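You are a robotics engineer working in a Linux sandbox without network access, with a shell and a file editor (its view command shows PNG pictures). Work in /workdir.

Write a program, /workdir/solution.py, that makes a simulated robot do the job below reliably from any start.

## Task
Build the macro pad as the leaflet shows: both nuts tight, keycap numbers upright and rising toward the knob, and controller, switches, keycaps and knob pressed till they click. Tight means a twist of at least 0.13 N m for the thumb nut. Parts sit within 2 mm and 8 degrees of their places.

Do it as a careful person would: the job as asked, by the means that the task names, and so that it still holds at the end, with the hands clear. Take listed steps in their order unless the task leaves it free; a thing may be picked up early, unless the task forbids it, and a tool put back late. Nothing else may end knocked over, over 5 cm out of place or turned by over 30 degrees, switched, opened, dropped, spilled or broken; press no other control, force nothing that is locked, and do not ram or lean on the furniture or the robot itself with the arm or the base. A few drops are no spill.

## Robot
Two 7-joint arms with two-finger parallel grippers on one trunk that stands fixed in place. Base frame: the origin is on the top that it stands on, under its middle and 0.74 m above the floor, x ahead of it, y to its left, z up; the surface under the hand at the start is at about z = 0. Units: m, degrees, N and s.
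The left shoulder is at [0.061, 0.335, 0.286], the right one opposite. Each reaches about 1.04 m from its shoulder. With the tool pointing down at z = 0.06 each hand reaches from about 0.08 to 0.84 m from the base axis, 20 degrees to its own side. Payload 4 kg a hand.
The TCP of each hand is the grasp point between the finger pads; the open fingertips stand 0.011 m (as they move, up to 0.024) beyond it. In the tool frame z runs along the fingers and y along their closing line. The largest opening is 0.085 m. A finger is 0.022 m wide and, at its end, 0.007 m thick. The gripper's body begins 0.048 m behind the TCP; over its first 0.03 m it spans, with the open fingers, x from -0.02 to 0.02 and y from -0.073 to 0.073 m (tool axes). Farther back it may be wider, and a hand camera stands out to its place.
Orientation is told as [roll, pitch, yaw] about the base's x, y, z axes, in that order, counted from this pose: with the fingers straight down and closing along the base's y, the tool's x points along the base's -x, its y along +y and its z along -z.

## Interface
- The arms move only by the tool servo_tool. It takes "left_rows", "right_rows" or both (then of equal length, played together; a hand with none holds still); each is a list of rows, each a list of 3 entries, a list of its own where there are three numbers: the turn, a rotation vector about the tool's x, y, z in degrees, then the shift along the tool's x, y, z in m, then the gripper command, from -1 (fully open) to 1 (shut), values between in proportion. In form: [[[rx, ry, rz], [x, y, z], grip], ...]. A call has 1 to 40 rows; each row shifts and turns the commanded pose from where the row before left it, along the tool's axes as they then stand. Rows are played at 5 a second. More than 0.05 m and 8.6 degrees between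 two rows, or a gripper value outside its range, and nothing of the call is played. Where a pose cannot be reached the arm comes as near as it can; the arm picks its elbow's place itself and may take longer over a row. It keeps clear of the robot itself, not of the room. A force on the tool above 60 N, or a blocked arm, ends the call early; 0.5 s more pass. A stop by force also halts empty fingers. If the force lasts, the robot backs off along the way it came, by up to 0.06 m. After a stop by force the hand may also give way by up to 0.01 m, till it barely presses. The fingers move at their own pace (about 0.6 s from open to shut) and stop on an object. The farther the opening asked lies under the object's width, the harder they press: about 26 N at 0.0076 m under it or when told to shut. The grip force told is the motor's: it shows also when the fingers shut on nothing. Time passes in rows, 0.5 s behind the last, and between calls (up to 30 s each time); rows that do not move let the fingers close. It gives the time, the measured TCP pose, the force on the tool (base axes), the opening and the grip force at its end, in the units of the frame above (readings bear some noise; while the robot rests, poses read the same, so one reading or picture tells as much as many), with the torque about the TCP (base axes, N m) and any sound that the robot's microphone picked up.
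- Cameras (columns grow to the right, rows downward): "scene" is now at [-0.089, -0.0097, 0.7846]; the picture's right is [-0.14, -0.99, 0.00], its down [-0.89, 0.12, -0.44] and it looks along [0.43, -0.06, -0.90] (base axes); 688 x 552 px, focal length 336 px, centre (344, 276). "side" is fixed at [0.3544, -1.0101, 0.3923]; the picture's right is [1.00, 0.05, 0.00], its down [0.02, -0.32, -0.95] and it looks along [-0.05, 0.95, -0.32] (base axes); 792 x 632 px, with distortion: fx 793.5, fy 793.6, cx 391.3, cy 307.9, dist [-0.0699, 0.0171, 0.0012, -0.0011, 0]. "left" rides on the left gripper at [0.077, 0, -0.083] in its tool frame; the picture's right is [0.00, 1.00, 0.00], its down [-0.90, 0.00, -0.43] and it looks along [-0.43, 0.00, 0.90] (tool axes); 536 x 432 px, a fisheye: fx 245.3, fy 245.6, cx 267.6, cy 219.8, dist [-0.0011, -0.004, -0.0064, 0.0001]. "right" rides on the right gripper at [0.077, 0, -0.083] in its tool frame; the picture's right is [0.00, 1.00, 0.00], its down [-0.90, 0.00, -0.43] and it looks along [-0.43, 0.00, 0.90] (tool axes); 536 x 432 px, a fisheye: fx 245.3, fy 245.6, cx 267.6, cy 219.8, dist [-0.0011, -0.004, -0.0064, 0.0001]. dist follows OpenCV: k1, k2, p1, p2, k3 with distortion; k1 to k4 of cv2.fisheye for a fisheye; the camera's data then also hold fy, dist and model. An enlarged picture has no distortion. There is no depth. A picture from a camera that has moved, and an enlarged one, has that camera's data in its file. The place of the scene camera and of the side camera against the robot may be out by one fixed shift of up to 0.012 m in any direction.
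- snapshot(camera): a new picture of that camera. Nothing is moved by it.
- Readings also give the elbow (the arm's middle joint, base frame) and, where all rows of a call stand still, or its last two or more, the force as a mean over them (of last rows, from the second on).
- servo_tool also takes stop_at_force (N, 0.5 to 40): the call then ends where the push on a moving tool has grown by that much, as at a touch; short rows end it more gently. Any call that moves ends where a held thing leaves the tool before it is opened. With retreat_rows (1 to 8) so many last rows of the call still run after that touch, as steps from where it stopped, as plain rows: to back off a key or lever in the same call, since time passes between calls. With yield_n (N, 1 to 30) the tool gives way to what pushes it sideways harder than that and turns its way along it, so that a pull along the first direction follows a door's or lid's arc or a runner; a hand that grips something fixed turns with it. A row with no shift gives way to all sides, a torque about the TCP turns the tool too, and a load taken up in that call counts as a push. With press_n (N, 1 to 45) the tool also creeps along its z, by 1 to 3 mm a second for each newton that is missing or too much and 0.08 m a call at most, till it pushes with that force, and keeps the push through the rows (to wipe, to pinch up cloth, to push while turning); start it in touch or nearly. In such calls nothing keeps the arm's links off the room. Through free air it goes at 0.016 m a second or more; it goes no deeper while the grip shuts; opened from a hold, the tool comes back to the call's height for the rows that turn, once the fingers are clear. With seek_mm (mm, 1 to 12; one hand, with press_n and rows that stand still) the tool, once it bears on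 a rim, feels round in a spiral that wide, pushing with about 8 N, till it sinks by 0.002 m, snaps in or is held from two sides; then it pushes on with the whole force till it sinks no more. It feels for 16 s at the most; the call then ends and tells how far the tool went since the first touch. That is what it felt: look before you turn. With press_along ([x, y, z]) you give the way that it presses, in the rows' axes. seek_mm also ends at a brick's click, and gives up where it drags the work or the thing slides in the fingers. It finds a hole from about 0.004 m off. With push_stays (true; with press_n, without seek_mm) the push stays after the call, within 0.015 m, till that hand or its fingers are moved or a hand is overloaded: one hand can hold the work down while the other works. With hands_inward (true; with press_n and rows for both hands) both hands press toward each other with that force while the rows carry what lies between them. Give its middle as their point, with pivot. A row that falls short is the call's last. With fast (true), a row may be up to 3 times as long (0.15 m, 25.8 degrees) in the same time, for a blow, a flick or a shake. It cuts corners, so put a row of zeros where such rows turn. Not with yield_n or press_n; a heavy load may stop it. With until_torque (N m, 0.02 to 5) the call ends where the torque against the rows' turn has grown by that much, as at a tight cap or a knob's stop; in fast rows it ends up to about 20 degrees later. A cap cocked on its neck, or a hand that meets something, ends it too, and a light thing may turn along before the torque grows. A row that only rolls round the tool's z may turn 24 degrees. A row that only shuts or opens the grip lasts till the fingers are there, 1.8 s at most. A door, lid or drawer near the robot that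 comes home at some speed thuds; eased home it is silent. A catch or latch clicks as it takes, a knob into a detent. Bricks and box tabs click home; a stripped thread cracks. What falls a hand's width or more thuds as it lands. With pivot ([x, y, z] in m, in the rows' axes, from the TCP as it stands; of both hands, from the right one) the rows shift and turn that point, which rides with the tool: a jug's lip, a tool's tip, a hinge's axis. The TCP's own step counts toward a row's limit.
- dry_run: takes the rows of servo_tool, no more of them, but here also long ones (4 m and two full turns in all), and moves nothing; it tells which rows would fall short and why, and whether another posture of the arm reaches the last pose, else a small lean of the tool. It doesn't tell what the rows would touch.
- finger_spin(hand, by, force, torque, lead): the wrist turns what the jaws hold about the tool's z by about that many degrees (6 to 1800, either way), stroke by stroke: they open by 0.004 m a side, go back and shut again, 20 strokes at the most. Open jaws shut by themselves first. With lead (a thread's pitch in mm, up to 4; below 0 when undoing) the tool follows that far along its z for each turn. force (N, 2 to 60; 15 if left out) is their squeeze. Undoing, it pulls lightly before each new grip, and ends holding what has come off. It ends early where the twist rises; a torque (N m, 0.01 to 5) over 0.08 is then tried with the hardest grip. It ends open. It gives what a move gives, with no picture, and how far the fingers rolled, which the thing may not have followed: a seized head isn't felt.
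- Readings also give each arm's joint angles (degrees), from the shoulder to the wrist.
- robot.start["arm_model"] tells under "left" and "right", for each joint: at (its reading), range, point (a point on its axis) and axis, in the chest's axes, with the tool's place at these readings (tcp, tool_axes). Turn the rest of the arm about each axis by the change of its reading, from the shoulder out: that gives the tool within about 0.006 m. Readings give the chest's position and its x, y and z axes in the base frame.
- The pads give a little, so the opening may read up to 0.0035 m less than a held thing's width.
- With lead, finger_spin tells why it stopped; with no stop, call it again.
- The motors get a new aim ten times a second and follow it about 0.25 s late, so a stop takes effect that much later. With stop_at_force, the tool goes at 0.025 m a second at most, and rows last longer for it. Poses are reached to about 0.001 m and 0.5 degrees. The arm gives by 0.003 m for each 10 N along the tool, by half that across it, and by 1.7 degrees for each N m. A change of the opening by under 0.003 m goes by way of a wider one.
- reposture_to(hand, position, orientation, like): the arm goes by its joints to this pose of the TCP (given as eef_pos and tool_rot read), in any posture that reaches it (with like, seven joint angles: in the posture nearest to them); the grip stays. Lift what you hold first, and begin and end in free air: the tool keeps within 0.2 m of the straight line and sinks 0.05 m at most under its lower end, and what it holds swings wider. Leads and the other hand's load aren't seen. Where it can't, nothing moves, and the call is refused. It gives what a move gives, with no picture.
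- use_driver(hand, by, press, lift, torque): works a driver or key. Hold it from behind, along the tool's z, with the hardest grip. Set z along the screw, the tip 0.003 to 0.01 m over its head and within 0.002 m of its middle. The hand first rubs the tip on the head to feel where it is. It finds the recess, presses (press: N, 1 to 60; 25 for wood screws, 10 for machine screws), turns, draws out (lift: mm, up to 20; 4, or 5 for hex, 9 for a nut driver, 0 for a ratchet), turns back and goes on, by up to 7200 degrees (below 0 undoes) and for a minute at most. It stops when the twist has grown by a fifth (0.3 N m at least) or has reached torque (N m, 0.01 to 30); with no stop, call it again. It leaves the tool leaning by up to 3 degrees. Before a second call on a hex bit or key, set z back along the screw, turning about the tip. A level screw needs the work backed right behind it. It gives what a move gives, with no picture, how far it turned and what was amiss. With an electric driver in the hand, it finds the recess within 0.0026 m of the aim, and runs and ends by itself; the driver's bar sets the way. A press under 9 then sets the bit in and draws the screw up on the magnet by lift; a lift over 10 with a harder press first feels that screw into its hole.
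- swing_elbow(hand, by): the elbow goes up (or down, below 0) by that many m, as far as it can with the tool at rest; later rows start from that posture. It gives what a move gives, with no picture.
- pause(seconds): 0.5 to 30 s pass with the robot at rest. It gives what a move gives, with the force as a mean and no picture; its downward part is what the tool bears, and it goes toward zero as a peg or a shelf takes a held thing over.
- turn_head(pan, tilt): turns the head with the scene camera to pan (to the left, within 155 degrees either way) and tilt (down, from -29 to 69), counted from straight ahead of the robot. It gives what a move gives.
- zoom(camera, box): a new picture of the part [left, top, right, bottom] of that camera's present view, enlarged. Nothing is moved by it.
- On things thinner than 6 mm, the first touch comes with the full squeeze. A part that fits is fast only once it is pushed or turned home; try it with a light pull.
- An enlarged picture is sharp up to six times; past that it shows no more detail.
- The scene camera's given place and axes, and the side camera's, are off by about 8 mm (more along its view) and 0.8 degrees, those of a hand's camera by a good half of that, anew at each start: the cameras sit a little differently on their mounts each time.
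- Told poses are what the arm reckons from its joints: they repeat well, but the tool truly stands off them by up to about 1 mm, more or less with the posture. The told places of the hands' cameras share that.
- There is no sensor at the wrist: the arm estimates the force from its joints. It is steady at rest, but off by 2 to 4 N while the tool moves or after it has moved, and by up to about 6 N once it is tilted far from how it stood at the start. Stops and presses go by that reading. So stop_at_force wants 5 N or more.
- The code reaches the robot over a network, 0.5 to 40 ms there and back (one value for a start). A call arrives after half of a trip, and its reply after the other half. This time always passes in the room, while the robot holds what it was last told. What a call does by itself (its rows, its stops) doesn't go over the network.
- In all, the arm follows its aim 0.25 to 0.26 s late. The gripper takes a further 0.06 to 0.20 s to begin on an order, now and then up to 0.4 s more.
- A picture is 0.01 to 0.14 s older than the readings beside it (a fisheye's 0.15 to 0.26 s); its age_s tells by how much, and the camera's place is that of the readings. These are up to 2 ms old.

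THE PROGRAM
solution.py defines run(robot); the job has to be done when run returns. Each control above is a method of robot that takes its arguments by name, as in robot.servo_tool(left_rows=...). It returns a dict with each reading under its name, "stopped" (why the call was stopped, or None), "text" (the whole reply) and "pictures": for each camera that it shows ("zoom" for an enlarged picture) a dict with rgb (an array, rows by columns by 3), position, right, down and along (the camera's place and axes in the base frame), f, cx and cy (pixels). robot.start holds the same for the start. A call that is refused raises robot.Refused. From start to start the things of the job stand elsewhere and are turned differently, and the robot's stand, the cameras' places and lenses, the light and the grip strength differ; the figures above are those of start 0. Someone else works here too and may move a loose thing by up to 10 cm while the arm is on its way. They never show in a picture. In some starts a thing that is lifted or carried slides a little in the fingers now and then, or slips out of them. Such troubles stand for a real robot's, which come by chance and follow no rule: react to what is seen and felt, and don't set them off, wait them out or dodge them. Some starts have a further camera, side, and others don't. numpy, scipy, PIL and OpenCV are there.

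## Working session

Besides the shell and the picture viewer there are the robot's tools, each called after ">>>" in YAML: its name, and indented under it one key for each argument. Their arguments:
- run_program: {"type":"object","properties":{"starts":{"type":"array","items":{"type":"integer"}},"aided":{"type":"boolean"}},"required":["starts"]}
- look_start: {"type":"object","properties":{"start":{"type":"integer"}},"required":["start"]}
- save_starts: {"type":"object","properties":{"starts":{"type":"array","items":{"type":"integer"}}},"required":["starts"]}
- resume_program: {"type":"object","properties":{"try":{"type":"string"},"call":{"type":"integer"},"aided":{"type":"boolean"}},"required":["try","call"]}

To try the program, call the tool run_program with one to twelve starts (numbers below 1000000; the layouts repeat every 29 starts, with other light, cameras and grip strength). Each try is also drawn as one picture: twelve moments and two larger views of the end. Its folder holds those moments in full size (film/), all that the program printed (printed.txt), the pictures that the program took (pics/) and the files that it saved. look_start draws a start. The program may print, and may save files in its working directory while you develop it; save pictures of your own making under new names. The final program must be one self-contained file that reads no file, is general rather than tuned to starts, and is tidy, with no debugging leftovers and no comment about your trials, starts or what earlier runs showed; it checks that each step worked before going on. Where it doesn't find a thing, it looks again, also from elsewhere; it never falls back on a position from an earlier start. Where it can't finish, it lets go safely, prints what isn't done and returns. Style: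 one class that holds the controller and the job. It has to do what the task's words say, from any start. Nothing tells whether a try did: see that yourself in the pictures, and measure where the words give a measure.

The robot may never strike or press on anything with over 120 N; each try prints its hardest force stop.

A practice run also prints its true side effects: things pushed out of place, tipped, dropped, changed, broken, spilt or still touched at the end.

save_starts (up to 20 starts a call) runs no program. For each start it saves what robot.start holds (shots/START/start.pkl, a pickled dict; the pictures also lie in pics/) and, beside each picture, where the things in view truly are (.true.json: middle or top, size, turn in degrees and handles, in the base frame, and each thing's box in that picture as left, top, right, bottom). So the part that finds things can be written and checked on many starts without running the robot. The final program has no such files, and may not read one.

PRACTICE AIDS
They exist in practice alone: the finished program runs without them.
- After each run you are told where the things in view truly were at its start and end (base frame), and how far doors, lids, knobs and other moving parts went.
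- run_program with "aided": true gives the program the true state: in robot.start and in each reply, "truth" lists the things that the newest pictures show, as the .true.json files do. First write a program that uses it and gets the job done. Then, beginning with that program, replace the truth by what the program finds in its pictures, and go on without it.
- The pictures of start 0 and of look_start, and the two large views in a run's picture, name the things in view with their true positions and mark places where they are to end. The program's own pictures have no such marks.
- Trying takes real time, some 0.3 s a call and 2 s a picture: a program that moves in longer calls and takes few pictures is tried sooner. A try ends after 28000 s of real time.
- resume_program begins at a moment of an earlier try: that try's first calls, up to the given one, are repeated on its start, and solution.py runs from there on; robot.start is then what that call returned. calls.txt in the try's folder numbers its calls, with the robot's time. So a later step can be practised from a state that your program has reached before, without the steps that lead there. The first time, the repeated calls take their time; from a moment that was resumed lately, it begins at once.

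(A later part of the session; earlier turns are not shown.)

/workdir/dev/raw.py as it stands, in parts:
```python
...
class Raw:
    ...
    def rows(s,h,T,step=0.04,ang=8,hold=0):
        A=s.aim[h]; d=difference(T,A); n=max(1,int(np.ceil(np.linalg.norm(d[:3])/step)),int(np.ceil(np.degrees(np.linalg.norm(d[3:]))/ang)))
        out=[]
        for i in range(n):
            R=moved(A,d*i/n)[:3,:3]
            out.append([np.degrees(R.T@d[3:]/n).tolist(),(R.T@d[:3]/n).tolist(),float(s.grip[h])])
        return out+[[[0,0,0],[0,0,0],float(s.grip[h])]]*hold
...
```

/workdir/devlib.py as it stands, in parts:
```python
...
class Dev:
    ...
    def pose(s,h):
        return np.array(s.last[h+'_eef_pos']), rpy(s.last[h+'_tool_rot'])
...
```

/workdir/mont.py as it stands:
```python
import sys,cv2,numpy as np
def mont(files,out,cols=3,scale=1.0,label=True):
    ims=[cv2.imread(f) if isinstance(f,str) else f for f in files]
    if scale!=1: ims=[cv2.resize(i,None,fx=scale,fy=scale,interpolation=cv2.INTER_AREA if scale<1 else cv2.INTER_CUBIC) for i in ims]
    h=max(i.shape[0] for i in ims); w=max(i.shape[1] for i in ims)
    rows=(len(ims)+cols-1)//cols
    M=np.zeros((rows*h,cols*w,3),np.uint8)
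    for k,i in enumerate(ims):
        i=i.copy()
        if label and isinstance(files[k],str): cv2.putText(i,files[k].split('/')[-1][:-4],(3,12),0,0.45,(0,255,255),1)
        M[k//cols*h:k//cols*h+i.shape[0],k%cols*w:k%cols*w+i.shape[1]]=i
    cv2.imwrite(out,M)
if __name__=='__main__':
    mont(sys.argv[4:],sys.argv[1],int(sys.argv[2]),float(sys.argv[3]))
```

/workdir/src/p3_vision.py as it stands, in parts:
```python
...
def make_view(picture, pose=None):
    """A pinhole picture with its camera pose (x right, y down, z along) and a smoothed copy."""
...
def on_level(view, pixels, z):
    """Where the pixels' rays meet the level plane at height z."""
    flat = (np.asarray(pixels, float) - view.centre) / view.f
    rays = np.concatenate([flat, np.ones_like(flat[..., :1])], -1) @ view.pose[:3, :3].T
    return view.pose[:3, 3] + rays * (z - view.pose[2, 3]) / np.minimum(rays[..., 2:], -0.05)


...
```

>>> run_program:
  starts: [0,2,9,17]

```text
start 0: the program ran to its end; ended at 84 s after 77 calls; force stops 0; side effects: none; picture: runs/006_start0/film.png
truly, at the start (base frame, m): macro pad base middle [0.133, -0.042, 0.017], turned -107.0 degrees; circuit board middle [0.299, -0.033, 0.018], turned 73.0 degrees; switch plate middle [0.359, -0.217, 0.014], turned -86.0 degrees; thumb nut middle [0.386, -0.333, 0.006], turned 161.0 degrees; thumb nut middle [0.488, -0.302, 0.006], turned -116.0 degrees; blue controller middle [0.43, 0.23, 0.006], turned 130.0 degrees; key switch middle [0.247, 0.158, 0.008], turned 179.0 degrees; key switch middle [0.056, 0.197, 0.008], turned -34.0 degrees; key switch middle [0.548, 0.287, 0.008], turned 10.0 degrees; key switch middle [0.229, 0.236, 0.02], turned 126.0 degrees; key switch middle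 [0.179, 0.16, 0.008], turned -19.0 degrees; key switch middle [0.219, 0.118, 0.008], turned 138.0 degrees; red keycap middle [0.287, -0.187, 0.006], turned -81.0 degrees; orange keycap middle [0.211, -0.36, 0.006], turned -110.0 degrees; yellow keycap middle [0.227, -0.217, 0.006], turned -123.0 degrees; green keycap middle [0.355, -0.106, 0.006], turned 79.0 degrees
truly, at the end (base frame, m): macro pad base middle [0.133, -0.042, 0.017], turned -107.0 degrees; circuit board middle [0.299, -0.033, 0.018], turned 73.0 degrees; switch plate middle [0.359, -0.217, 0.014], turned -86.0 degrees; thumb nut middle [0.386, -0.333, 0.006], turned 161.0 degrees; thumb nut middle [0.488, -0.302, 0.006], turned -116.0 degrees; blue controller middle [0.43, 0.23, 0.006], turned 130.0 degrees; key switch middle [0.247, 0.158, 0.008], turned 179.0 degrees; key switch middle [0.056, 0.197, 0.008], turned -34.0 degrees; key switch middle [0.548, 0.287, 0.008], turned 10.0 degrees; key switch middle [0.229, 0.236, 0.02], turned 126.0 degrees; key switch middle [0.179, 0.16, 0.008], turned -19.0 degrees; key switch middle [0.219, 0.118, 0.008], turned 138.0 degrees; red keycap middle [0.287, -0.187, 0.006], turned -81.0 degrees; orange keycap middle [0.211, -0.36, 0.006], turned -110.0 degrees; yellow keycap middle [0.227, -0.217, 0.006], turned -123.0 degrees; green keycap middle [0.355, -0.106, 0.006], turned 79.0 degrees
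[0.0, -0.6, -0.6] w=0.0851 stop=None
(0, 0, -0.3) move left t=56.1 err=[-0.1  0.2 -0.1] [-0.08 -0.12  0.2 ] F=[-0.3, -0.3, -0.8] w=0.0851 stop=None
(0, 0, 0) move left t=56.8 err=[-0.1  0.2 -0.1] [-0.08 -0.12  0.2 ] F=[0.0, -0.7, -0.7] w=0.0851 stop=None
(0, 0, -10) move left t=57.5 err=[-0.6 -0.1  0. ] [0.  0.  0.2] F=[0.2, -0.4, 0.5] w=0.0851 stop=None
(0, 0, 0) move left t=58.2 err=[-0.2  0.3 -0.1] [-0.08 -0.12  0.2 ] F=[-0.2, -0.4, 0.2] w=0.0851 stop=None
(0, 0, 10) move left t=58.9 err=[-0.3  0.1  0. ] [-0.08 -0.12  0.2 ] F=[0.7, -0.6, -1.3] w=0.0851 stop=None
move left t=59.7 err=[-0.3  0.1  0. ] [-0.08 -0.12  0.  ] F=[0.8, -1.1, -1.3] w=0.0851 stop=None
move left t=60.4 err=[-0.4  0.   0. ] [-0.08 -0.12  0.3 ] F=[0.7, -0.7, -1.1] w=0.0851 stop=None
move left t=61.1 err=[-0.4  0.   0. ] [-0.08 -0.12  0.  ] F=[0.6, -0.9, -1.3] w=0.0851 stop=None
move left t=61.8 err=[-0.4  0.   0. ] [-0.08 -0.12 -0.3 ] F=[0.7, -0.9, -1.2] w=0.0851 stop=None
go left t=62.9 err=[-0.3 -0.3  0.5] [-0.08 -0.12  0.2 ] F=[0.7, -1.9, -1.5] w=0.0851 stop=None
   like [ 15.  27.   0. 115.   0.  38.  65.] [13.0, 26.9, -2.5, 115.3, 1.7, 37.7, 63.2]
move left t=63.8 err=[ 0.2  0.  -0. ] [0.  0.  0.2] F=[0.4, -0.4, -0.5] w=0.0851 stop=None
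move left t=64.9 err=[0.2 0.1 0.2] [-0.08 -0.12  0.2 ] F=[-0.4, -1.9, -1.4] w=0.0851 stop=None
go left t=67.7 err=[-0.  -0.2 -0.4] [ 0.07  0.06 -0.17] F=[-0.8, -0.3, -0.3] w=0.0851 stop=None
   like [ 32.  25.   0. 126.  42.  29.  71.] [31.8, 25.1, -0.1, 126.0, 42.0, 29.1, 71.1]
move left t=68.6 err=[ 0.1 -0.2 -0.3] [ 0.14  0.12 -0.03] F=[-0.7, -2.2, 0.8] w=0.0851 stop=None
move left t=69.6 err=[-0.8 -0.1  0.8] [ 0.  -0.  -0.1] F=[0.0, -1.3, -0.5] w=0.0851 stop=None
go left t=73.9 err=[0.4 0.4 0.3] [ 0.13  0.18 -0.03] F=[-1.1, -0.3, 0.8] w=0.0851 stop=None
   like [14. 40.  0. 93. -1. 67. -3.] [13.9, 40.4, 0.1, 92.7, -1.3, 67.1, -3.0]
move left t=74.8 err=[ 0.1  0.1 -0.5] [ 0.24  0.26 -0.07] F=[0.1, -0.3, 0.4] w=0.0851 stop=None
move left t=75.8 err=[-0.7  0.3  0. ] [ 0.09 -0.02 -0.13] F=[0.4, -0.9, -0.2] w=0.0851 stop=None
go left t=81.8 err=[ 0.2  0.3 -0.1] [ 0.14  0.12 -0.13] F=[-0.9, -1.3, 0.4] w=0.0851 stop=None
   like [  32.   25.    0.  126.   42.   29. -109.] [32.4, 25.1, 0.6, 125.8, 41.2, 29.1, -108.0]
move left t=82.7 err=[-0.4  0.8  0. ] [ 0.22  0.18 -0.1 ] F=[-0.5, -0.3, 1.6] w=0.0851 stop=None
move left t=83.7 err=[-0.7  0.1  0.2] [ 0.07  0.06 -0.17] F=[0.6, -1.5, -1.0] w=0.0851 stop=None








































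END

start 2: the program ran to its end; ended at 9 s after 10 calls; force stops 0; side effects: none; picture: runs/006_start2/film.png
truly, at the start (base frame, m): macro pad base middle [0.269, -0.031, 0.017], turned -89.0 degrees; circuit board middle [0.39, 0.079, 0.023], turned -90.0 degrees; switch plate middle [0.353, -0.165, 0.014], turned -90.0 degrees; thumb nut middle [0.38, -0.402, 0.006], turned 149.0 degrees; thumb nut middle [0.094, -0.075, 0.006], turned -163.0 degrees; blue controller middle [0.203, 0.372, 0.006], turned -133.0 degrees; key switch middle [0.131, -0.124, 0.008], turned -101.0 degrees; key switch middle [0.2, 0.103, 0.008], turned 51.0 degrees; key switch middle [0.352, 0.229, 0.008], turned 49.0 degrees; key switch middle [0.162, 0.139, 0.008], turned 2.0 degrees; key switch middle [0.169, -0.035, 0.008], turned 113.0 degrees; key switch middle [0.199, 0.051, 0.008], turned 45.0 degrees; red keycap middle [0.326, -0.303, 0.006], turned -67.0 degrees; orange keycap middle [0.385, -0.305, 0.006], turned 6.0 degrees; yellow keycap middle [0.193, -0.358, 0.006], turned -113.0 degrees; green keycap middle [0.463, -0.342, 0.006], turned -71.0 degrees
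truly, at the end (base frame, m): macro pad base middle [0.269, -0.031, 0.017], turned -89.0 degrees; circuit board middle [0.39, 0.079, 0.023], turned -90.0 degrees; switch plate middle [0.353, -0.165, 0.014], turned -90.0 degrees; thumb nut middle [0.38, -0.402, 0.006], turned 149.0 degrees; thumb nut middle [0.094, -0.075, 0.006], turned -163.0 degrees; blue controller middle [0.203, 0.372, 0.006], turned -133.0 degrees; key switch middle [0.131, -0.124, 0.008], turned -101.0 degrees; key switch middle [0.2, 0.103, 0.008], turned 51.0 degrees; key switch middle [0.352, 0.229, 0.008], turned 49.0 degrees; key switch middle [0.162, 0.139, 0.008], turned 2.0 degrees; key switch middle [0.169, -0.035, 0.008], turned 113.0 degrees; key switch middle [0.199, 0.051, 0.008], turned 45.0 degrees; red keycap middle [0.326, -0.303, 0.006], turned -67.0 degrees; orange keycap middle [0.385, -0.305, 0.006], turned 6.0 degrees; yellow keycap middle [0.193, -0.358, 0.006], turned -113.0 degrees; green keycap middle [0.463, -0.342, 0.006], turned -71.0 degrees
go left t=3.4 err=[ 0.1  0.3 -0.4] [ 0.2 -0.2 -0.1] F=[0.9, -1.2, -0.1] w=0.0851 stop=None
   like [ -0.  -5.   0.  50.   0. 105.  90.] [-3.4, -5.1, -2.4, 50.2, -0.6, 104.7, 90.8]
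go right t=8.0 err=[-0.2 -0.3  0.2] [ 0.1 -0.1 -0.1] F=[3.5, 0.0, 0.3] w=0.0851 stop=None
   like [  0.  -5.  -0.  50.  -0. 105.  90.] [-1.1, -5.1, -0.4, 50.1, -0.4, 105.0, 90.3]








































END

start 9: the program ran to its end; ended at 17 s after 10 calls; force stops 0; side effects: none; picture: runs/006_start9/film.png
truly, at the start (base frame, m): macro pad base middle [0.292, 0.124, 0.017], turned -94.0 degrees; circuit board middle [0.372, 0.279, 0.023], turned -90.0 degrees; switch plate middle [0.408, 0.013, 0.014], turned -102.0 degrees; thumb nut middle [0.192, 0.146, 0.006], turned -162.0 degrees; thumb nut middle [0.154, -0.26, 0.006], turned -2.0 degrees; blue controller middle [0.464, 0.247, 0.006], turned -2.0 degrees; key switch middle [0.469, 0.12, 0.008], turned -14.0 degrees; key switch middle [0.284, 0.566, 0.008], turned -77.0 degrees; key switch middle [0.221, 0.215, 0.008], turned 71.0 degrees; key switch middle [0.118, 0.21, 0.008], turned -23.0 degrees; key switch middle [0.191, 0.043, 0.008], turned -120.0 degrees; red keycap middle [0.245, -0.068, 0.006], turned -81.0 degrees; orange keycap middle [0.247, -0.299, 0.006], turned -151.0 degrees; yellow keycap middle [0.281, -0.191, 0.006], turned -102.0 degrees; green keycap middle [0.308, -0.245, 0.006], turned -175.0 degrees; blue keycap middle [0.351, -0.105, 0.006], turned -75.0 degrees
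truly, at the end (base frame, m): macro pad base middle [0.292, 0.124, 0.017], turned -94.0 degrees; circuit board middle [0.372, 0.279, 0.023], turned -90.0 degrees; switch plate middle [0.408, 0.013, 0.014], turned -102.0 degrees; thumb nut middle [0.192, 0.146, 0.006], turned -162.0 degrees; thumb nut middle [0.154, -0.26, 0.006], turned -2.0 degrees; blue controller middle [0.464, 0.247, 0.006], turned -2.0 degrees; key switch middle [0.469, 0.12, 0.008], turned -14.0 degrees; key switch middle [0.284, 0.566, 0.008], turned -77.0 degrees; key switch middle [0.221, 0.215, 0.008], turned 71.0 degrees; key switch middle [0.118, 0.21, 0.008], turned -23.0 degrees; key switch middle [0.191, 0.043, 0.008], turned -120.0 degrees; red keycap middle [0.245, -0.068, 0.006], turned -81.0 degrees; orange keycap middle [0.247, -0.299, 0.006], turned -151.0 degrees; yellow keycap middle [0.281, -0.191, 0.006], turned -102.0 degrees; green keycap middle [0.308, -0.245, 0.006], turned -175.0 degrees; blue keycap middle [0.351, -0.105, 0.006], turned -75.0 degrees
go left t=12.4 err=[0.1 0.2 0.4] [ 0.   0.2 -0.1] F=[-0.6, -1.4, -1.1] w=0.0852 stop=None
   like [ -0.  -5.   0.  50.   0. 105.  90.] [3.4, -4.9, 3.1, 49.7, 0.3, 105.3, 90.0]
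go right t=15.5 err=[ 0.3 -0.3  0.5] [-0.1  0.1 -0. ] F=[1.6, 0.5, 0.2] w=0.0852 stop=None
   like [  0.  -5.  -0.  50.  -0. 105.  90.] [0.8, -4.9, 0.9, 49.7, 0.1, 105.2, 90.3]








































END

start 17: the program ran to its end; ended at 8 s after 10 calls; force stops 0; side effects: none; picture: runs/006_start17/film.png
truly, at the start (base frame, m): macro pad base middle [0.253, 0.078, 0.017], turned -93.0 degrees; circuit board middle [0.353, 0.215, 0.023], turned -90.0 degrees; switch plate middle [0.358, -0.08, 0.014], turned -78.0 degrees; thumb nut middle [0.334, -0.256, 0.006], turned -46.0 degrees; thumb nut middle [0.408, -0.247, 0.006], turned -46.0 degrees; blue controller middle [0.185, 0.435, 0.006], turned 63.0 degrees; key switch middle [0.077, 0.264, 0.008], turned -102.0 degrees; key switch middle [0.188, 0.222, 0.008], turned -133.0 degrees; key switch middle [0.424, 0.187, 0.008], turned 59.0 degrees; key switch middle [0.133, 0.104, 0.008], turned 28.0 degrees; key switch middle [0.167, 0.338, 0.008], turned 61.0 degrees; key switch middle [0.482, 0.281, 0.008], turned 104.0 degrees; red keycap middle [0.23, -0.109, 0.006], turned -88.0 degrees; orange keycap middle [0.202, -0.241, 0.006], turned -153.0 degrees; yellow keycap middle [0.331, -0.198, 0.006], turned -109.0 degrees; green keycap middle [0.175, -0.058, 0.006], turned 75.0 degrees
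truly, at the end (base frame, m): macro pad base middle [0.253, 0.078, 0.017], turned -93.0 degrees; circuit board middle [0.353, 0.215, 0.023], turned -90.0 degrees; switch plate middle [0.358, -0.08, 0.014], turned -78.0 degrees; thumb nut middle [0.334, -0.256, 0.006], turned -46.0 degrees; thumb nut middle [0.408, -0.247, 0.006], turned -46.0 degrees; blue controller middle [0.185, 0.435, 0.006], turned 63.0 degrees; key switch middle [0.077, 0.264, 0.008], turned -102.0 degrees; key switch middle [0.188, 0.222, 0.008], turned -133.0 degrees; key switch middle [0.424, 0.187, 0.008], turned 59.0 degrees; key switch middle [0.133, 0.104, 0.008], turned 28.0 degrees; key switch middle [0.167, 0.338, 0.008], turned 61.0 degrees; key switch middle [0.482, 0.281, 0.008], turned 104.0 degrees; red keycap middle [0.23, -0.109, 0.006], turned -88.0 degrees; orange keycap middle [0.202, -0.241, 0.006], turned -153.0 degrees; yellow keycap middle [0.331, -0.198, 0.006], turned -109.0 degrees; green keycap middle [0.175, -0.058, 0.006], turned 75.0 degrees
go left t=3.2 err=[-0.   0.2 -0. ] [-0.1 -0.1 -0.2] F=[-0.6, -0.9, -1.3] w=0.0851 stop=None
   like [ -0.  -5.   0.  50.   0. 105.  90.] [0.0, -5.1, 0.6, 50.1, -0.4, 104.9, 90.5]
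go right t=7.0 err=[-0.3  0.2  0.4] [-0.1  0.1  0.2] F=[0.5, -0.9, -1.6] w=0.0851 stop=None
   like [  0.  -5.  -0.  50.  -0. 105.  90.] [-2.0, -4.9, -1.3, 49.7, -0.5, 105.2, 90.7]








































END
```

```bash
cd /workdir; grep -v '^$' runs/006_start0/printed.txt | grep -v like | cut -c1-330 | head -42; cat > /tmp/t.py <<'EOF'
exec(open('/workdir/dev/lib.py').read())
S=pickle.load(open('runs/006_start0/shots.pkl','rb'))
mont([p['rgb'][:,:,::-1] for p in S if p['name']=='ctrl'],'pics/a.png',2)
mont([pickle.load(open(f'runs/006_start{k}/shots.pkl','rb'))[0]['rgb'][:,:,::-1] for k in (0,2,9,17)],'pics/b.png',2)
EOF
python3 /tmp/t.py
```

```text
go left t=3.4 err=[-0.2  0.2  0.2] [ 0.   0.  -0.1] F=[0.6, -1.6, -1.7] w=0.0851 stop=None
go right t=8.0 err=[0.1 0.6 0.3] [-0.2 -0.2  0.2] F=[0.0, 2.0, -1.9] w=0.0851 stop=None
go left t=13.2 err=[-0.7  0.   0.4] [ 0.09  0.05 -0.3 ] F=[0.6, 0.0, 0.4] w=0.0851 stop=None
30 (0.28, 0.0) left hand would fall short: row 2 (row 2: the arm would meet the robot's body; short by 0.083 m and 0.0 degrees; no clear posture reaches the last pose from here)
go left t=15.3 err=[-0.2 -1.1  0. ] [ 0.14 -0.04 -0.3 ] F=[0.9, 0.1, 0.2] w=0.0851 stop=None
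30 (0.2, -0.2) left hand would fall short: row 2 (row 2: the arm would meet the robot's body; short by 0.11 m and 0.0 degrees; no clear posture reaches the last pose from here)
go left t=18.1 err=[0.3 0.2 0.3] [-0.2 -0.   0.1] F=[-1.0, -1.0, -1.0] w=0.0851 stop=None
90 (0.28, 0.0) left hand would fall short: row 2 (row 2: the arm would meet the robot's body; short by 0.111 m and 0.0 degrees; no clear posture reaches the last pose from here)
go left t=20.2 err=[-0.4  0.2 -0.1] [ 0.   0.  -0.1] F=[0.8, 0.2, -0.4] w=0.0851 stop=None
90 (0.2, -0.2) left hand would fall short: row 2 (row 2: the arm would meet the robot's body; short by 0.09 m and 0.0 degrees; no clear posture reaches the last pose from here)
go left t=22.4 err=[0.8 0.3 0.8] [-0.21  0.21  0.1 ] F=[0.3, -0.4, 0.3] w=0.0851 stop=None
135 (0.28, 0.0) left hand would fall short: row 2 (row 2: the arm would meet the robot's body; short by 0.09 m and 0.0 degrees; no clear posture reaches the last pose from here)
go left t=24.5 err=[-0.3 -0.3  0. ] [ 0.07  0.07 -0.1 ] F=[0.7, 0.4, -0.3] w=0.0851 stop=None
135 (0.2, -0.2) left hand would fall short: row 2 (row 2: the arm would meet the robot's body; short by 0.071 m and 0.0 degrees; no clear posture reaches the last pose from here)
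go left t=26.6 err=[0.4 0.  0.1] [-0.3  0.1  0. ] F=[-0.5, -0.1, -0.3] w=0.0851 stop=None
180 (0.28, 0.0) left hand would fall short: row 2 (row 2: the arm would meet the robot's body; short by 0.07 m and 0.0 degrees; no clear posture reaches the last pose from here)
go left t=28.8 err=[ 0.  -0.5 -0.2] [ 0.   0.1 -0.2] F=[1.3, -0.2, 0.3] w=0.0851 stop=None
180 (0.2, -0.2) left hand would fall short: row 2 (row 2: the arm would meet the robot's body; short by 0.09 m and 0.0 degrees; no clear posture reaches the last pose from here)
go left t=33.1 err=[ 0.4 -0.1 -0.1] [-0.2  0.  -0.2] F=[0.5, -2.0, -0.4] w=0.0851 stop=None
-90 (0.28, 0.0) left hand would fall short: row 2 (row 2: the arm would meet the robot's body; short by 0.111 m and 0.0 degrees; no clear posture reaches the last pose from here)
go left t=35.2 err=[-0.5 -0.6  0.4] [0.1 0.  0.2] F=[0.5, 0.2, -0.7] w=0.0851 stop=None
-90 (0.2, -0.2) left hand would fall short: row 2 (row 2: the arm would meet the robot's body; short by 0.09 m and 0.0 degrees; no clear posture reaches the last pose from here)
go left t=47.2 err=[-0.5  0.1 -0.2] [-0.08 -0.12  0.2 ] F=[-0.5, -1.4, 0.1] w=0.0851 stop=None
move left t=48.1 err=[-0.4 -0.2 -0.1] [0.  0.  0.2] F=[0.2, -0.9, 1.2] w=0.0851 stop=None
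(1, 0, 0) move left t=48.9 err=[-0.3  0.  -0.5] [-0.08 -0.12  0.2 ] F=[-0.2, -1.0, 0.4] w=0.0851 stop=None
(0.3, 0, 0) move left t=49.6 err=[-0.6  0.  -0.5] [-0.08 -0.12  0.2 ] F=[-0.3, -1.0, 0.2] w=0.0851 stop=None
(0.3, 0, 0) move left t=50.3 err=[ 0.4  0.  -0.3] [-0.08 -0.12  0.2 ] F=[-0.8, -0.8, -0.3] w=0.0851 stop=None
(-0.3, 0, 0) move left t=51.0 err=[ 0.6  0.  -0.4] [-0.08 -0.12  0.2 ] F=[-0.7, -0.7, -0.2] w=0.0851 stop=None
(-0.3, 0, 0) move left t=51.8 err=[-0.3  0.1 -0.6] [-0.08 -0.12  0.2 ] F=[0.1, -0.8, -0.4] w=0.0851 stop=None
(0, 0.3, 0) move left t=52.5 err=[-0.3 -0.1 -0.4] [-0.08 -0.12  0.2 ] F=[0.2, -0.6, -0.2] w=0.0851 stop=None
(0, 0.3, 0) move left t=53.2 err=[ 0.   0.5 -0.6] [-0.08 -0.12  0.2 ] F=[0.2, -1.3, -0.1] w=0.0851 stop=None
(0, -0.3, 0) move left t=53.9 err=[-0.1 -0.2 -0.6] [-0.08 -0.12  0.2 ] F=[-0.2, -0.7, -0.6] w=0.0851 stop=None
(0, -0.3, 0) move left t=54.6 err=[-0.1  0.2 -0.8] [-0.08 -0.12  0.2 ] F=[-0.3, -0.6, -0.6] w=0.0851 stop=None
(0, 0, -0.3) move left t=55.3 err=[-0.1  0.2 -0.4] [-0.08 -0.12  0.2 ] F=[0.0, -0.6, -0.6] w=0.0851 stop=None
(0, 0, -0.3) move left t=56.1 err=[-0.1  0.2 -0.1] [-0.08 -0.12  0.2 ] F=[-0.3, -0.3, -0.8] w=0.0851 stop=None
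(0, 0, 0) move left t=56.8 err=[-0.1  0.2 -0.1] [-0.08 -0.12  0.2 ] F=[0.0, -0.7, -0.7] w=0.0851 stop=None
(0, 0, -10) move left t=57.5 err=[-0.6 -0.1  0. ] [0.  0.  0.2] F=[0.2, -0.4, 0.5] w=0.0851 stop=None
(0, 0, 0) move left t=58.2 err=[-0.2  0.3 -0.1] [-0.08 -0.12  0.2 ] F=[-0.2, -0.4, 0.2] w=0.0851 stop=None
(0, 0, 10) move left t=58.9 err=[-0.3  0.1  0. ] [-0.08 -0.12  0.2 ] F=[0.7, -0.6, -1.3] w=0.0851 stop=None
move left t=59.7 err=[-0.3  0.1  0. ] [-0.08 -0.12  0.  ] F=[0.8, -1.1, -1.3] w=0.0851 stop=None
move left t=60.4 err=[-0.4  0.   0. ] [-0.08 -0.12  0.3 ] F=[0.7, -0.7, -1.1] w=0.0851 stop=None
move left t=61.1 err=[-0.4  0.   0. ] [-0.08 -0.12  0.  ] F=[0.6, -0.9, -1.3] w=0.0851 stop=None
```

View /workdir/pics/a.png

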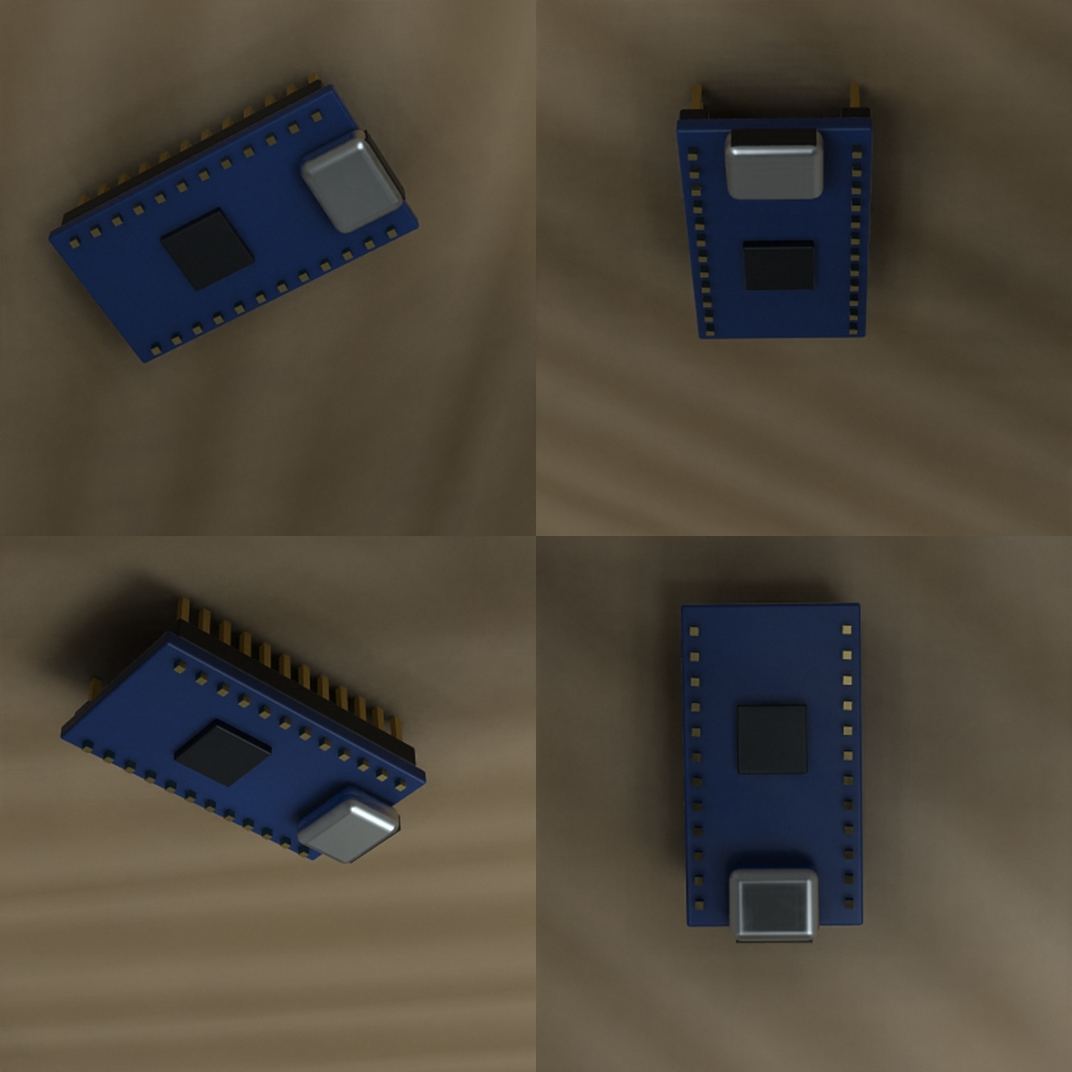

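View /workdir/pics/b.png

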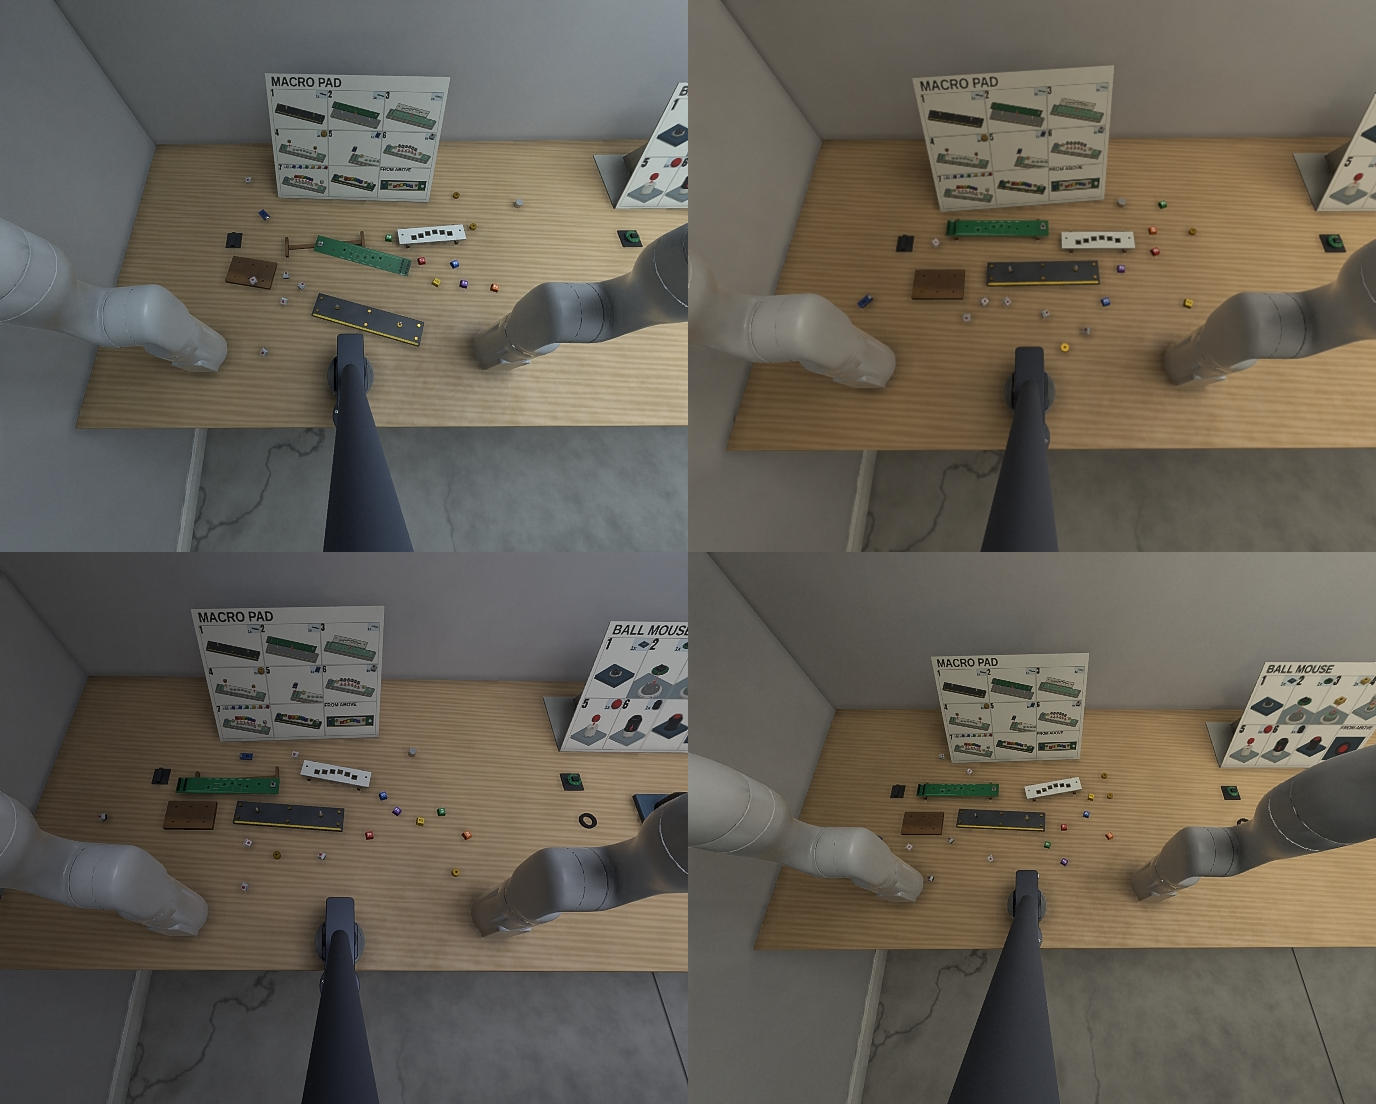

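```bash
cd /workdir
cat > /tmp/t.py <<'EOF'
exec(open('/workdir/dev/lib.py').read())
S=pickle.load(open('runs/006_start9/shots.pkl','rb'))
t=[p['rgb'][:,:,::-1] for p in S if p['name']=='tile']
mont([t[i] for i in (5,4,3,2,1,0)],'pics/a.png',3,0.8)
EOF
python3 /tmp/t.py
```

```text
(no output)
```

View /workdir/pics/a.png

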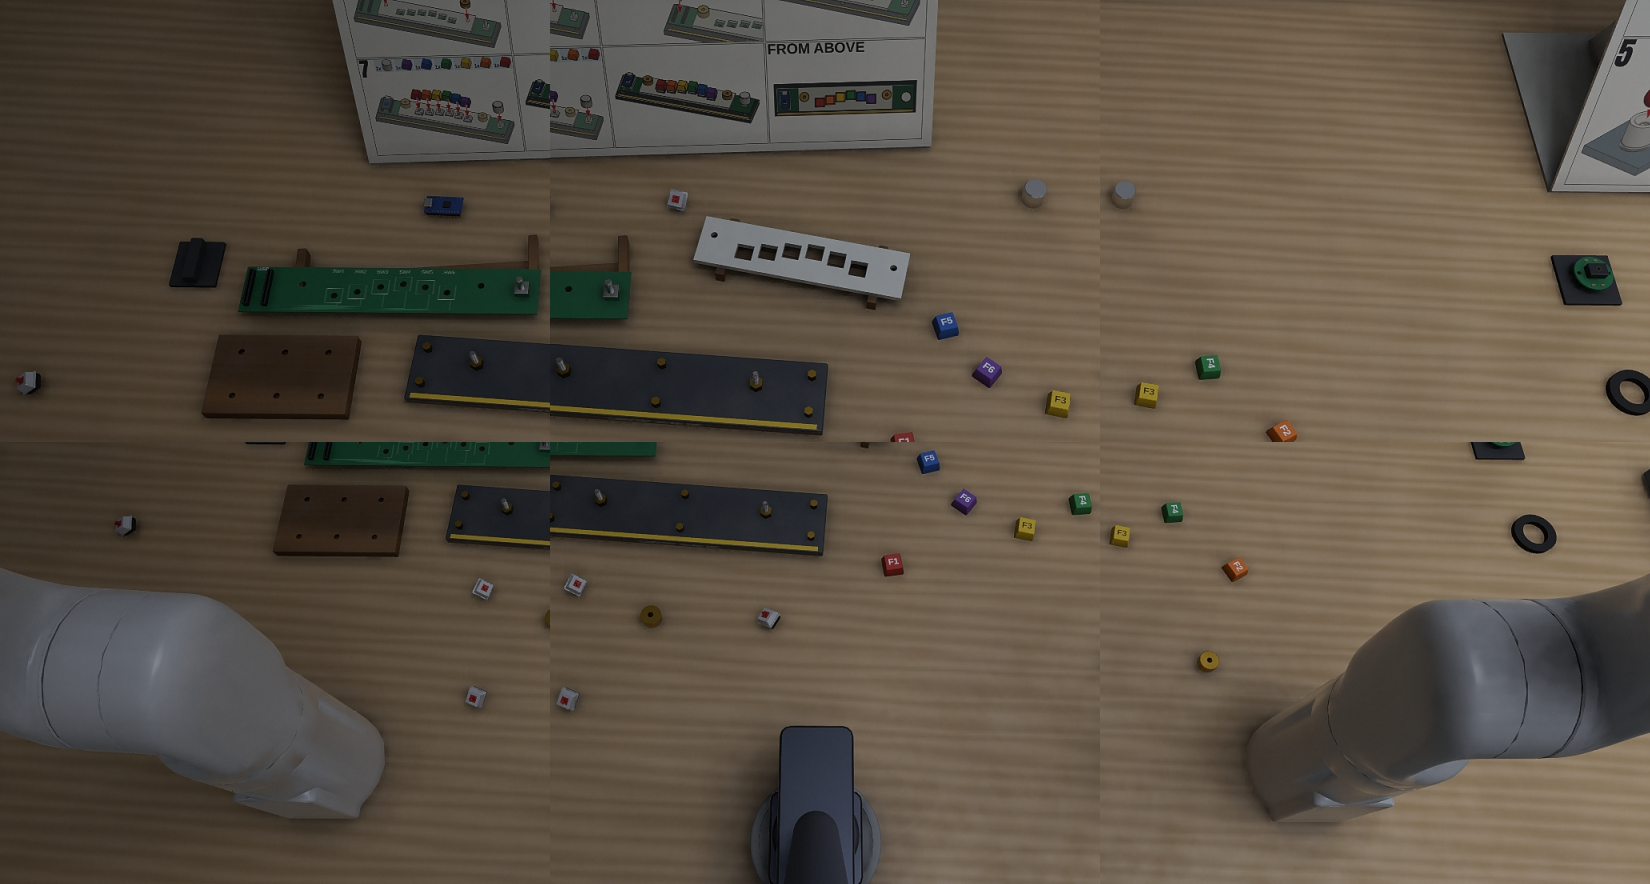

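```bash
cd /workdir; cat > /tmp/t.py <<'EOF'
exec(open('/workdir/dev/lib.py').read())
import json
def wood_relative(rgb):
    logs=np.log(cv2.GaussianBlur(rgb.astype(np.float32),(0,0),1.0)+5)
    feat=np.dstack([logs[...,0]-logs[...,1],logs[...,1]-logs[...,2],logs[...,1]])
    small=feat[::4,::4]
    seed=(small[...,0]>0.05)&(small[...,0]<0.45)&(small[...,1]>0.12)&(small[...,1]<0.6)
    local=np.median(small[seed],0)+0*small
    for tol,sig in ((0.14,20),(0.1,10),(0.07,8)):
        w=(np.linalg.norm((small-local)[...,:2],axis=2)<tol).astype(np.float32)[...,None]
        local=(cv2.GaussianBlur(small*w,(0,0),sig)+0.01*local)/(cv2.GaussianBlur(w,(0,0),sig)[...,None]+0.01)
    return feat-cv2.resize(local,rgb.shape[1::-1]),np.median(small[seed],0)
ims=[]; rows={}
for run in ('006_start0','006_start2','006_start9','006_start17','005_start4','005_start19'):
    k=int(run.split('start')[1]); S=pickle.load(open(f'runs/{run}/shots.pkl','rb'))
    tr=json.load(open(f'shots/{k}/pics/000_scene.true.json'))['things']
    for j,p in enumerate([p for p in S if p['name']=='tile']):
        v=make_view(p); d,w=wood_relative(v.rgb)
        if j==4: print(run,w)
        m=(np.linalg.norm(d[...,:2],axis=2)>0.13)|(d[...,2]<-0.8)
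        if j in(2,4,5) and k in (0,9): ims.append(np.clip(np.dstack([128-d[...,1]*300,128+d[...,2]*60,128+d[...,0]*300]),0,255).astype(np.uint8))
        n,lab,st,cen=cv2.connectedComponentsWithStats(cv2.morphologyEx(m.astype(np.uint8),cv2.MORPH_OPEN,np.ones((3,3))))
        for i in range(1,n):
            if not 150<st[i,4]<2500: continue
            P=on_level(v,cen[i],0.008); t=min(tr,key=lambda t:np.hypot(*(P-t['centre'])[:2]))
            name=t['name'] if np.hypot(*(P-t['centre'])[:2])<0.03 else '?'
            rows.setdefault(name,[]).append((k,*np.median(d[lab==i],0),st[i,4]*(np.linalg.norm(P-v.pose[:3,3])/v.f*1000)**2,*P[:2]))
for name,r in rows.items():
    r=np.array(r)
    if name=='?':
        print(name); print(np.round(r[::2],2)); continue
    print(name,len(r),'min',r.min(0)[1:5],'med',np.median(r,0)[1:5],'max',r.max(0)[1:5])
mont(ims,'pics/a.png',3,0.6)
EOF
python3 /tmp/t.py
```

```text
006_start0 [0.104 0.229 4.748]
006_start2 [0.177 0.33  4.685]
006_start9 [0.152 0.211 4.518]
006_start17 [0.192 0.341 4.711]
005_start4 [0.096 0.23  5.048]
005_start19 [0.181 0.352 4.621]
red keycap 14 min [ -0.381  -0.191  -0.764 123.515] med [  0.682  -0.077  -0.677 425.743] max [  0.729  -0.053  -0.227 483.15 ]
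?
[[   0.     -0.38   -0.61   -0.36  492.44    0.29   -0.28]
 [   0.     -0.12   -0.17    0.11  240.      0.04   -0.36]
 [   0.      0.11    0.09   -0.34  216.48    0.33    0.15]
 [   0.     -0.21   -0.32   -0.95 1716.04    0.35    0.29]
 [   0.     -0.16   -0.27    0.07  363.45    0.48   -0.49]
 [   0.      0.12   -0.61   -0.5   284.      0.24   -0.3 ]
 [   0.      0.12    0.09   -0.34  231.81    0.33    0.15]
 [   0.      0.11    0.09   -0.3    94.58    0.33    0.15]
 [   2.     -0.13   -0.26   -1.05  282.78    0.36   -0.72]
 [   2.     -0.35   -0.61   -0.33  463.11    0.19   -0.17]
 [   2.     -0.11   -0.16   -0.    247.5     0.02   -0.4 ]
 [   2.      0.15   -0.7    -0.5   464.82    0.27   -0.21]
 [   2.      0.11    0.19   -0.84  273.79    0.2     0.2 ]
 [   2.     -0.19   -0.31   -1.01 1817.93    0.34    0.31]
 [   2.      0.11    0.2    -0.87  357.76    0.2     0.22]
 [   2.      0.11    0.13   -1.04  106.27    0.32   -0.22]
 [   2.      0.16   -0.74   -0.51  459.12    0.27   -0.21]
 [   2.     -0.17   -0.28    0.17  165.92    0.47   -0.23]
 [   2.      0.19   -0.78   -0.73  273.2     0.27   -0.21]
 [   9.     -0.04   -0.09   -1.2   254.67    0.33   -0.71]
 [   9.     -0.09   -0.14   -0.06  255.08    0.04   -0.33]
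 [   9.     -0.11   -0.17   -0.01  326.25    0.02   -0.38]
 [   9.     -0.18   -0.27    0.07  284.95    0.48   -0.18]
 [   9.     -0.18   -0.28    0.06  287.54    0.48   -0.18]
 [   9.      0.19   -0.81   -0.58  408.89    0.3    -0.13]
 [  17.     -0.19   -0.28   -0.99 1944.11    0.36   -0.62]
 [  17.      0.01    0.75   -0.02  431.69    0.36   -0.18]
 [  17.     -0.13   -0.23   -1.09  506.23    0.28   -0.62]
 [  17.     -0.12   -0.16    0.11  258.1     0.06   -0.33]
 [  17.     -0.17   -0.23    0.47  462.01    0.36   -0.  ]
 [  17.      0.39    0.35   -0.28  415.03    0.23   -0.23]
 [  17.     -0.19   -0.31   -1.01 1130.98    0.37    0.42]
 [  17.     -0.15   -0.23    0.23 1247.49    0.64   -0.17]
 [  17.     -0.17   -0.25    0.44  103.88    0.4    -0.15]
 [  17.      0.01    0.78   -0.02  416.67    0.36   -0.18]
 [  17.      0.32    0.24   -0.21  153.82    0.23   -0.23]
 [  17.      0.1     0.78   -0.53  158.18    0.44   -0.23]
 [  17.     -0.43   -0.69   -0.36  419.12    0.3    -0.16]
 [  17.     -0.15   -0.28    0.14  335.92    0.51    0.3 ]
 [  17.      0.1     0.11   -0.24  293.03    0.25    0.38]
 [   4.     -0.17   -0.29   -0.9   471.5     0.37   -0.58]
 [   4.     -0.09   -0.14   -0.08  270.81    0.05   -0.34]
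 [   4.     -0.1    -0.17   -0.06  331.03    0.03   -0.38]
 [   4.      0.15   -0.62   -0.48  387.97    0.15   -0.1 ]
 [   4.      0.11    0.14   -0.89  660.39    0.26    0.35]
 [   4.     -0.08   -0.13    0.16  562.29    0.66   -0.68]
 [   4.     -0.13   -0.23   -1.07 1010.32    0.29   -0.59]
 [   4.     -0.13   -0.23   -0.16  548.17    0.23   -0.54]
 [   4.     -0.12   -0.21   -1.1  2420.81    0.69    0.68]
 [   4.     -0.06   -0.13    0.29  883.16    0.69    0.43]
 [   4.      0.11    0.15   -0.85  714.22    0.26    0.35]
 [   4.     -0.16   -0.26    0.35  257.88    0.23    0.57]
 [  19.      0.11   -0.67   -0.52  221.84    0.35   -0.17]
 [  19.     -0.16   -0.26    0.6   321.72    0.18   -0.19]
 [  19.     -0.07   -0.12   -0.02  207.12    0.03   -0.31]
 [  19.      0.16   -0.76   -0.55  408.11    0.35   -0.17]
 [  19.      0.14    0.22   -0.9   152.93    0.24    0.23]
 [  19.     -0.73    0.1    -0.34  732.53    0.37    0.23]
 [  19.      0.11    0.11   -0.3   390.91    0.23    0.32]
 [  19.     -0.16   -0.22    0.23 1546.63    0.64   -0.69]
 [  19.     -0.41   -0.66   -0.35  438.66    0.26   -0.19]
 [  19.      0.08    0.08   -0.94   93.76    0.4    -0.16]
 [  19.     -0.41   -0.67   -0.35  439.98    0.26   -0.19]
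 [  19.      0.08    0.18   -0.53  177.94    0.23    0.24]]
yellow keycap 12 min [  0.001   0.664  -0.16  312.485] med [  0.007   0.738  -0.043 416.456] max [  0.028   0.864   0.067 529.34 ]
orange keycap 8 min [  0.373   0.311  -0.707 193.623] med [  0.403   0.424  -0.369 383.141] max [  0.496   0.733  -0.206 500.452]
green keycap 12 min [ -0.835   0.175  -0.592 105.228] med [ -0.698   0.223  -0.148 421.995] max [ -0.607   0.367   0.145 516.412]
key switch 51 min [ -0.241  -0.306  -0.923 167.523] med [ -0.142  -0.264   0.093 306.721] max [  0.106   0.148   0.691 485.022]
thumb nut 15 min [  0.045   0.664  -0.574 196.756] med [  0.097   0.726  -0.353 343.317] max [  0.137   0.786   0.308 442.223]
blue controller 4 min [ -0.36   -0.694  -0.721 654.631] med [ -0.341  -0.66   -0.704 696.673] max [ -0.283  -0.655  -0.663 866.449]
blue keycap 2 min [ -0.485  -0.72   -0.359 420.939] med [ -0.463  -0.703  -0.356 424.42 ] max [ -0.442  -0.686  -0.352 427.901]
circuit board 1 min [ -0.345   0.139  -0.718 577.926] med [ -0.345   0.139  -0.718 577.926] max [ -0.345   0.139  -0.718 577.926]
```

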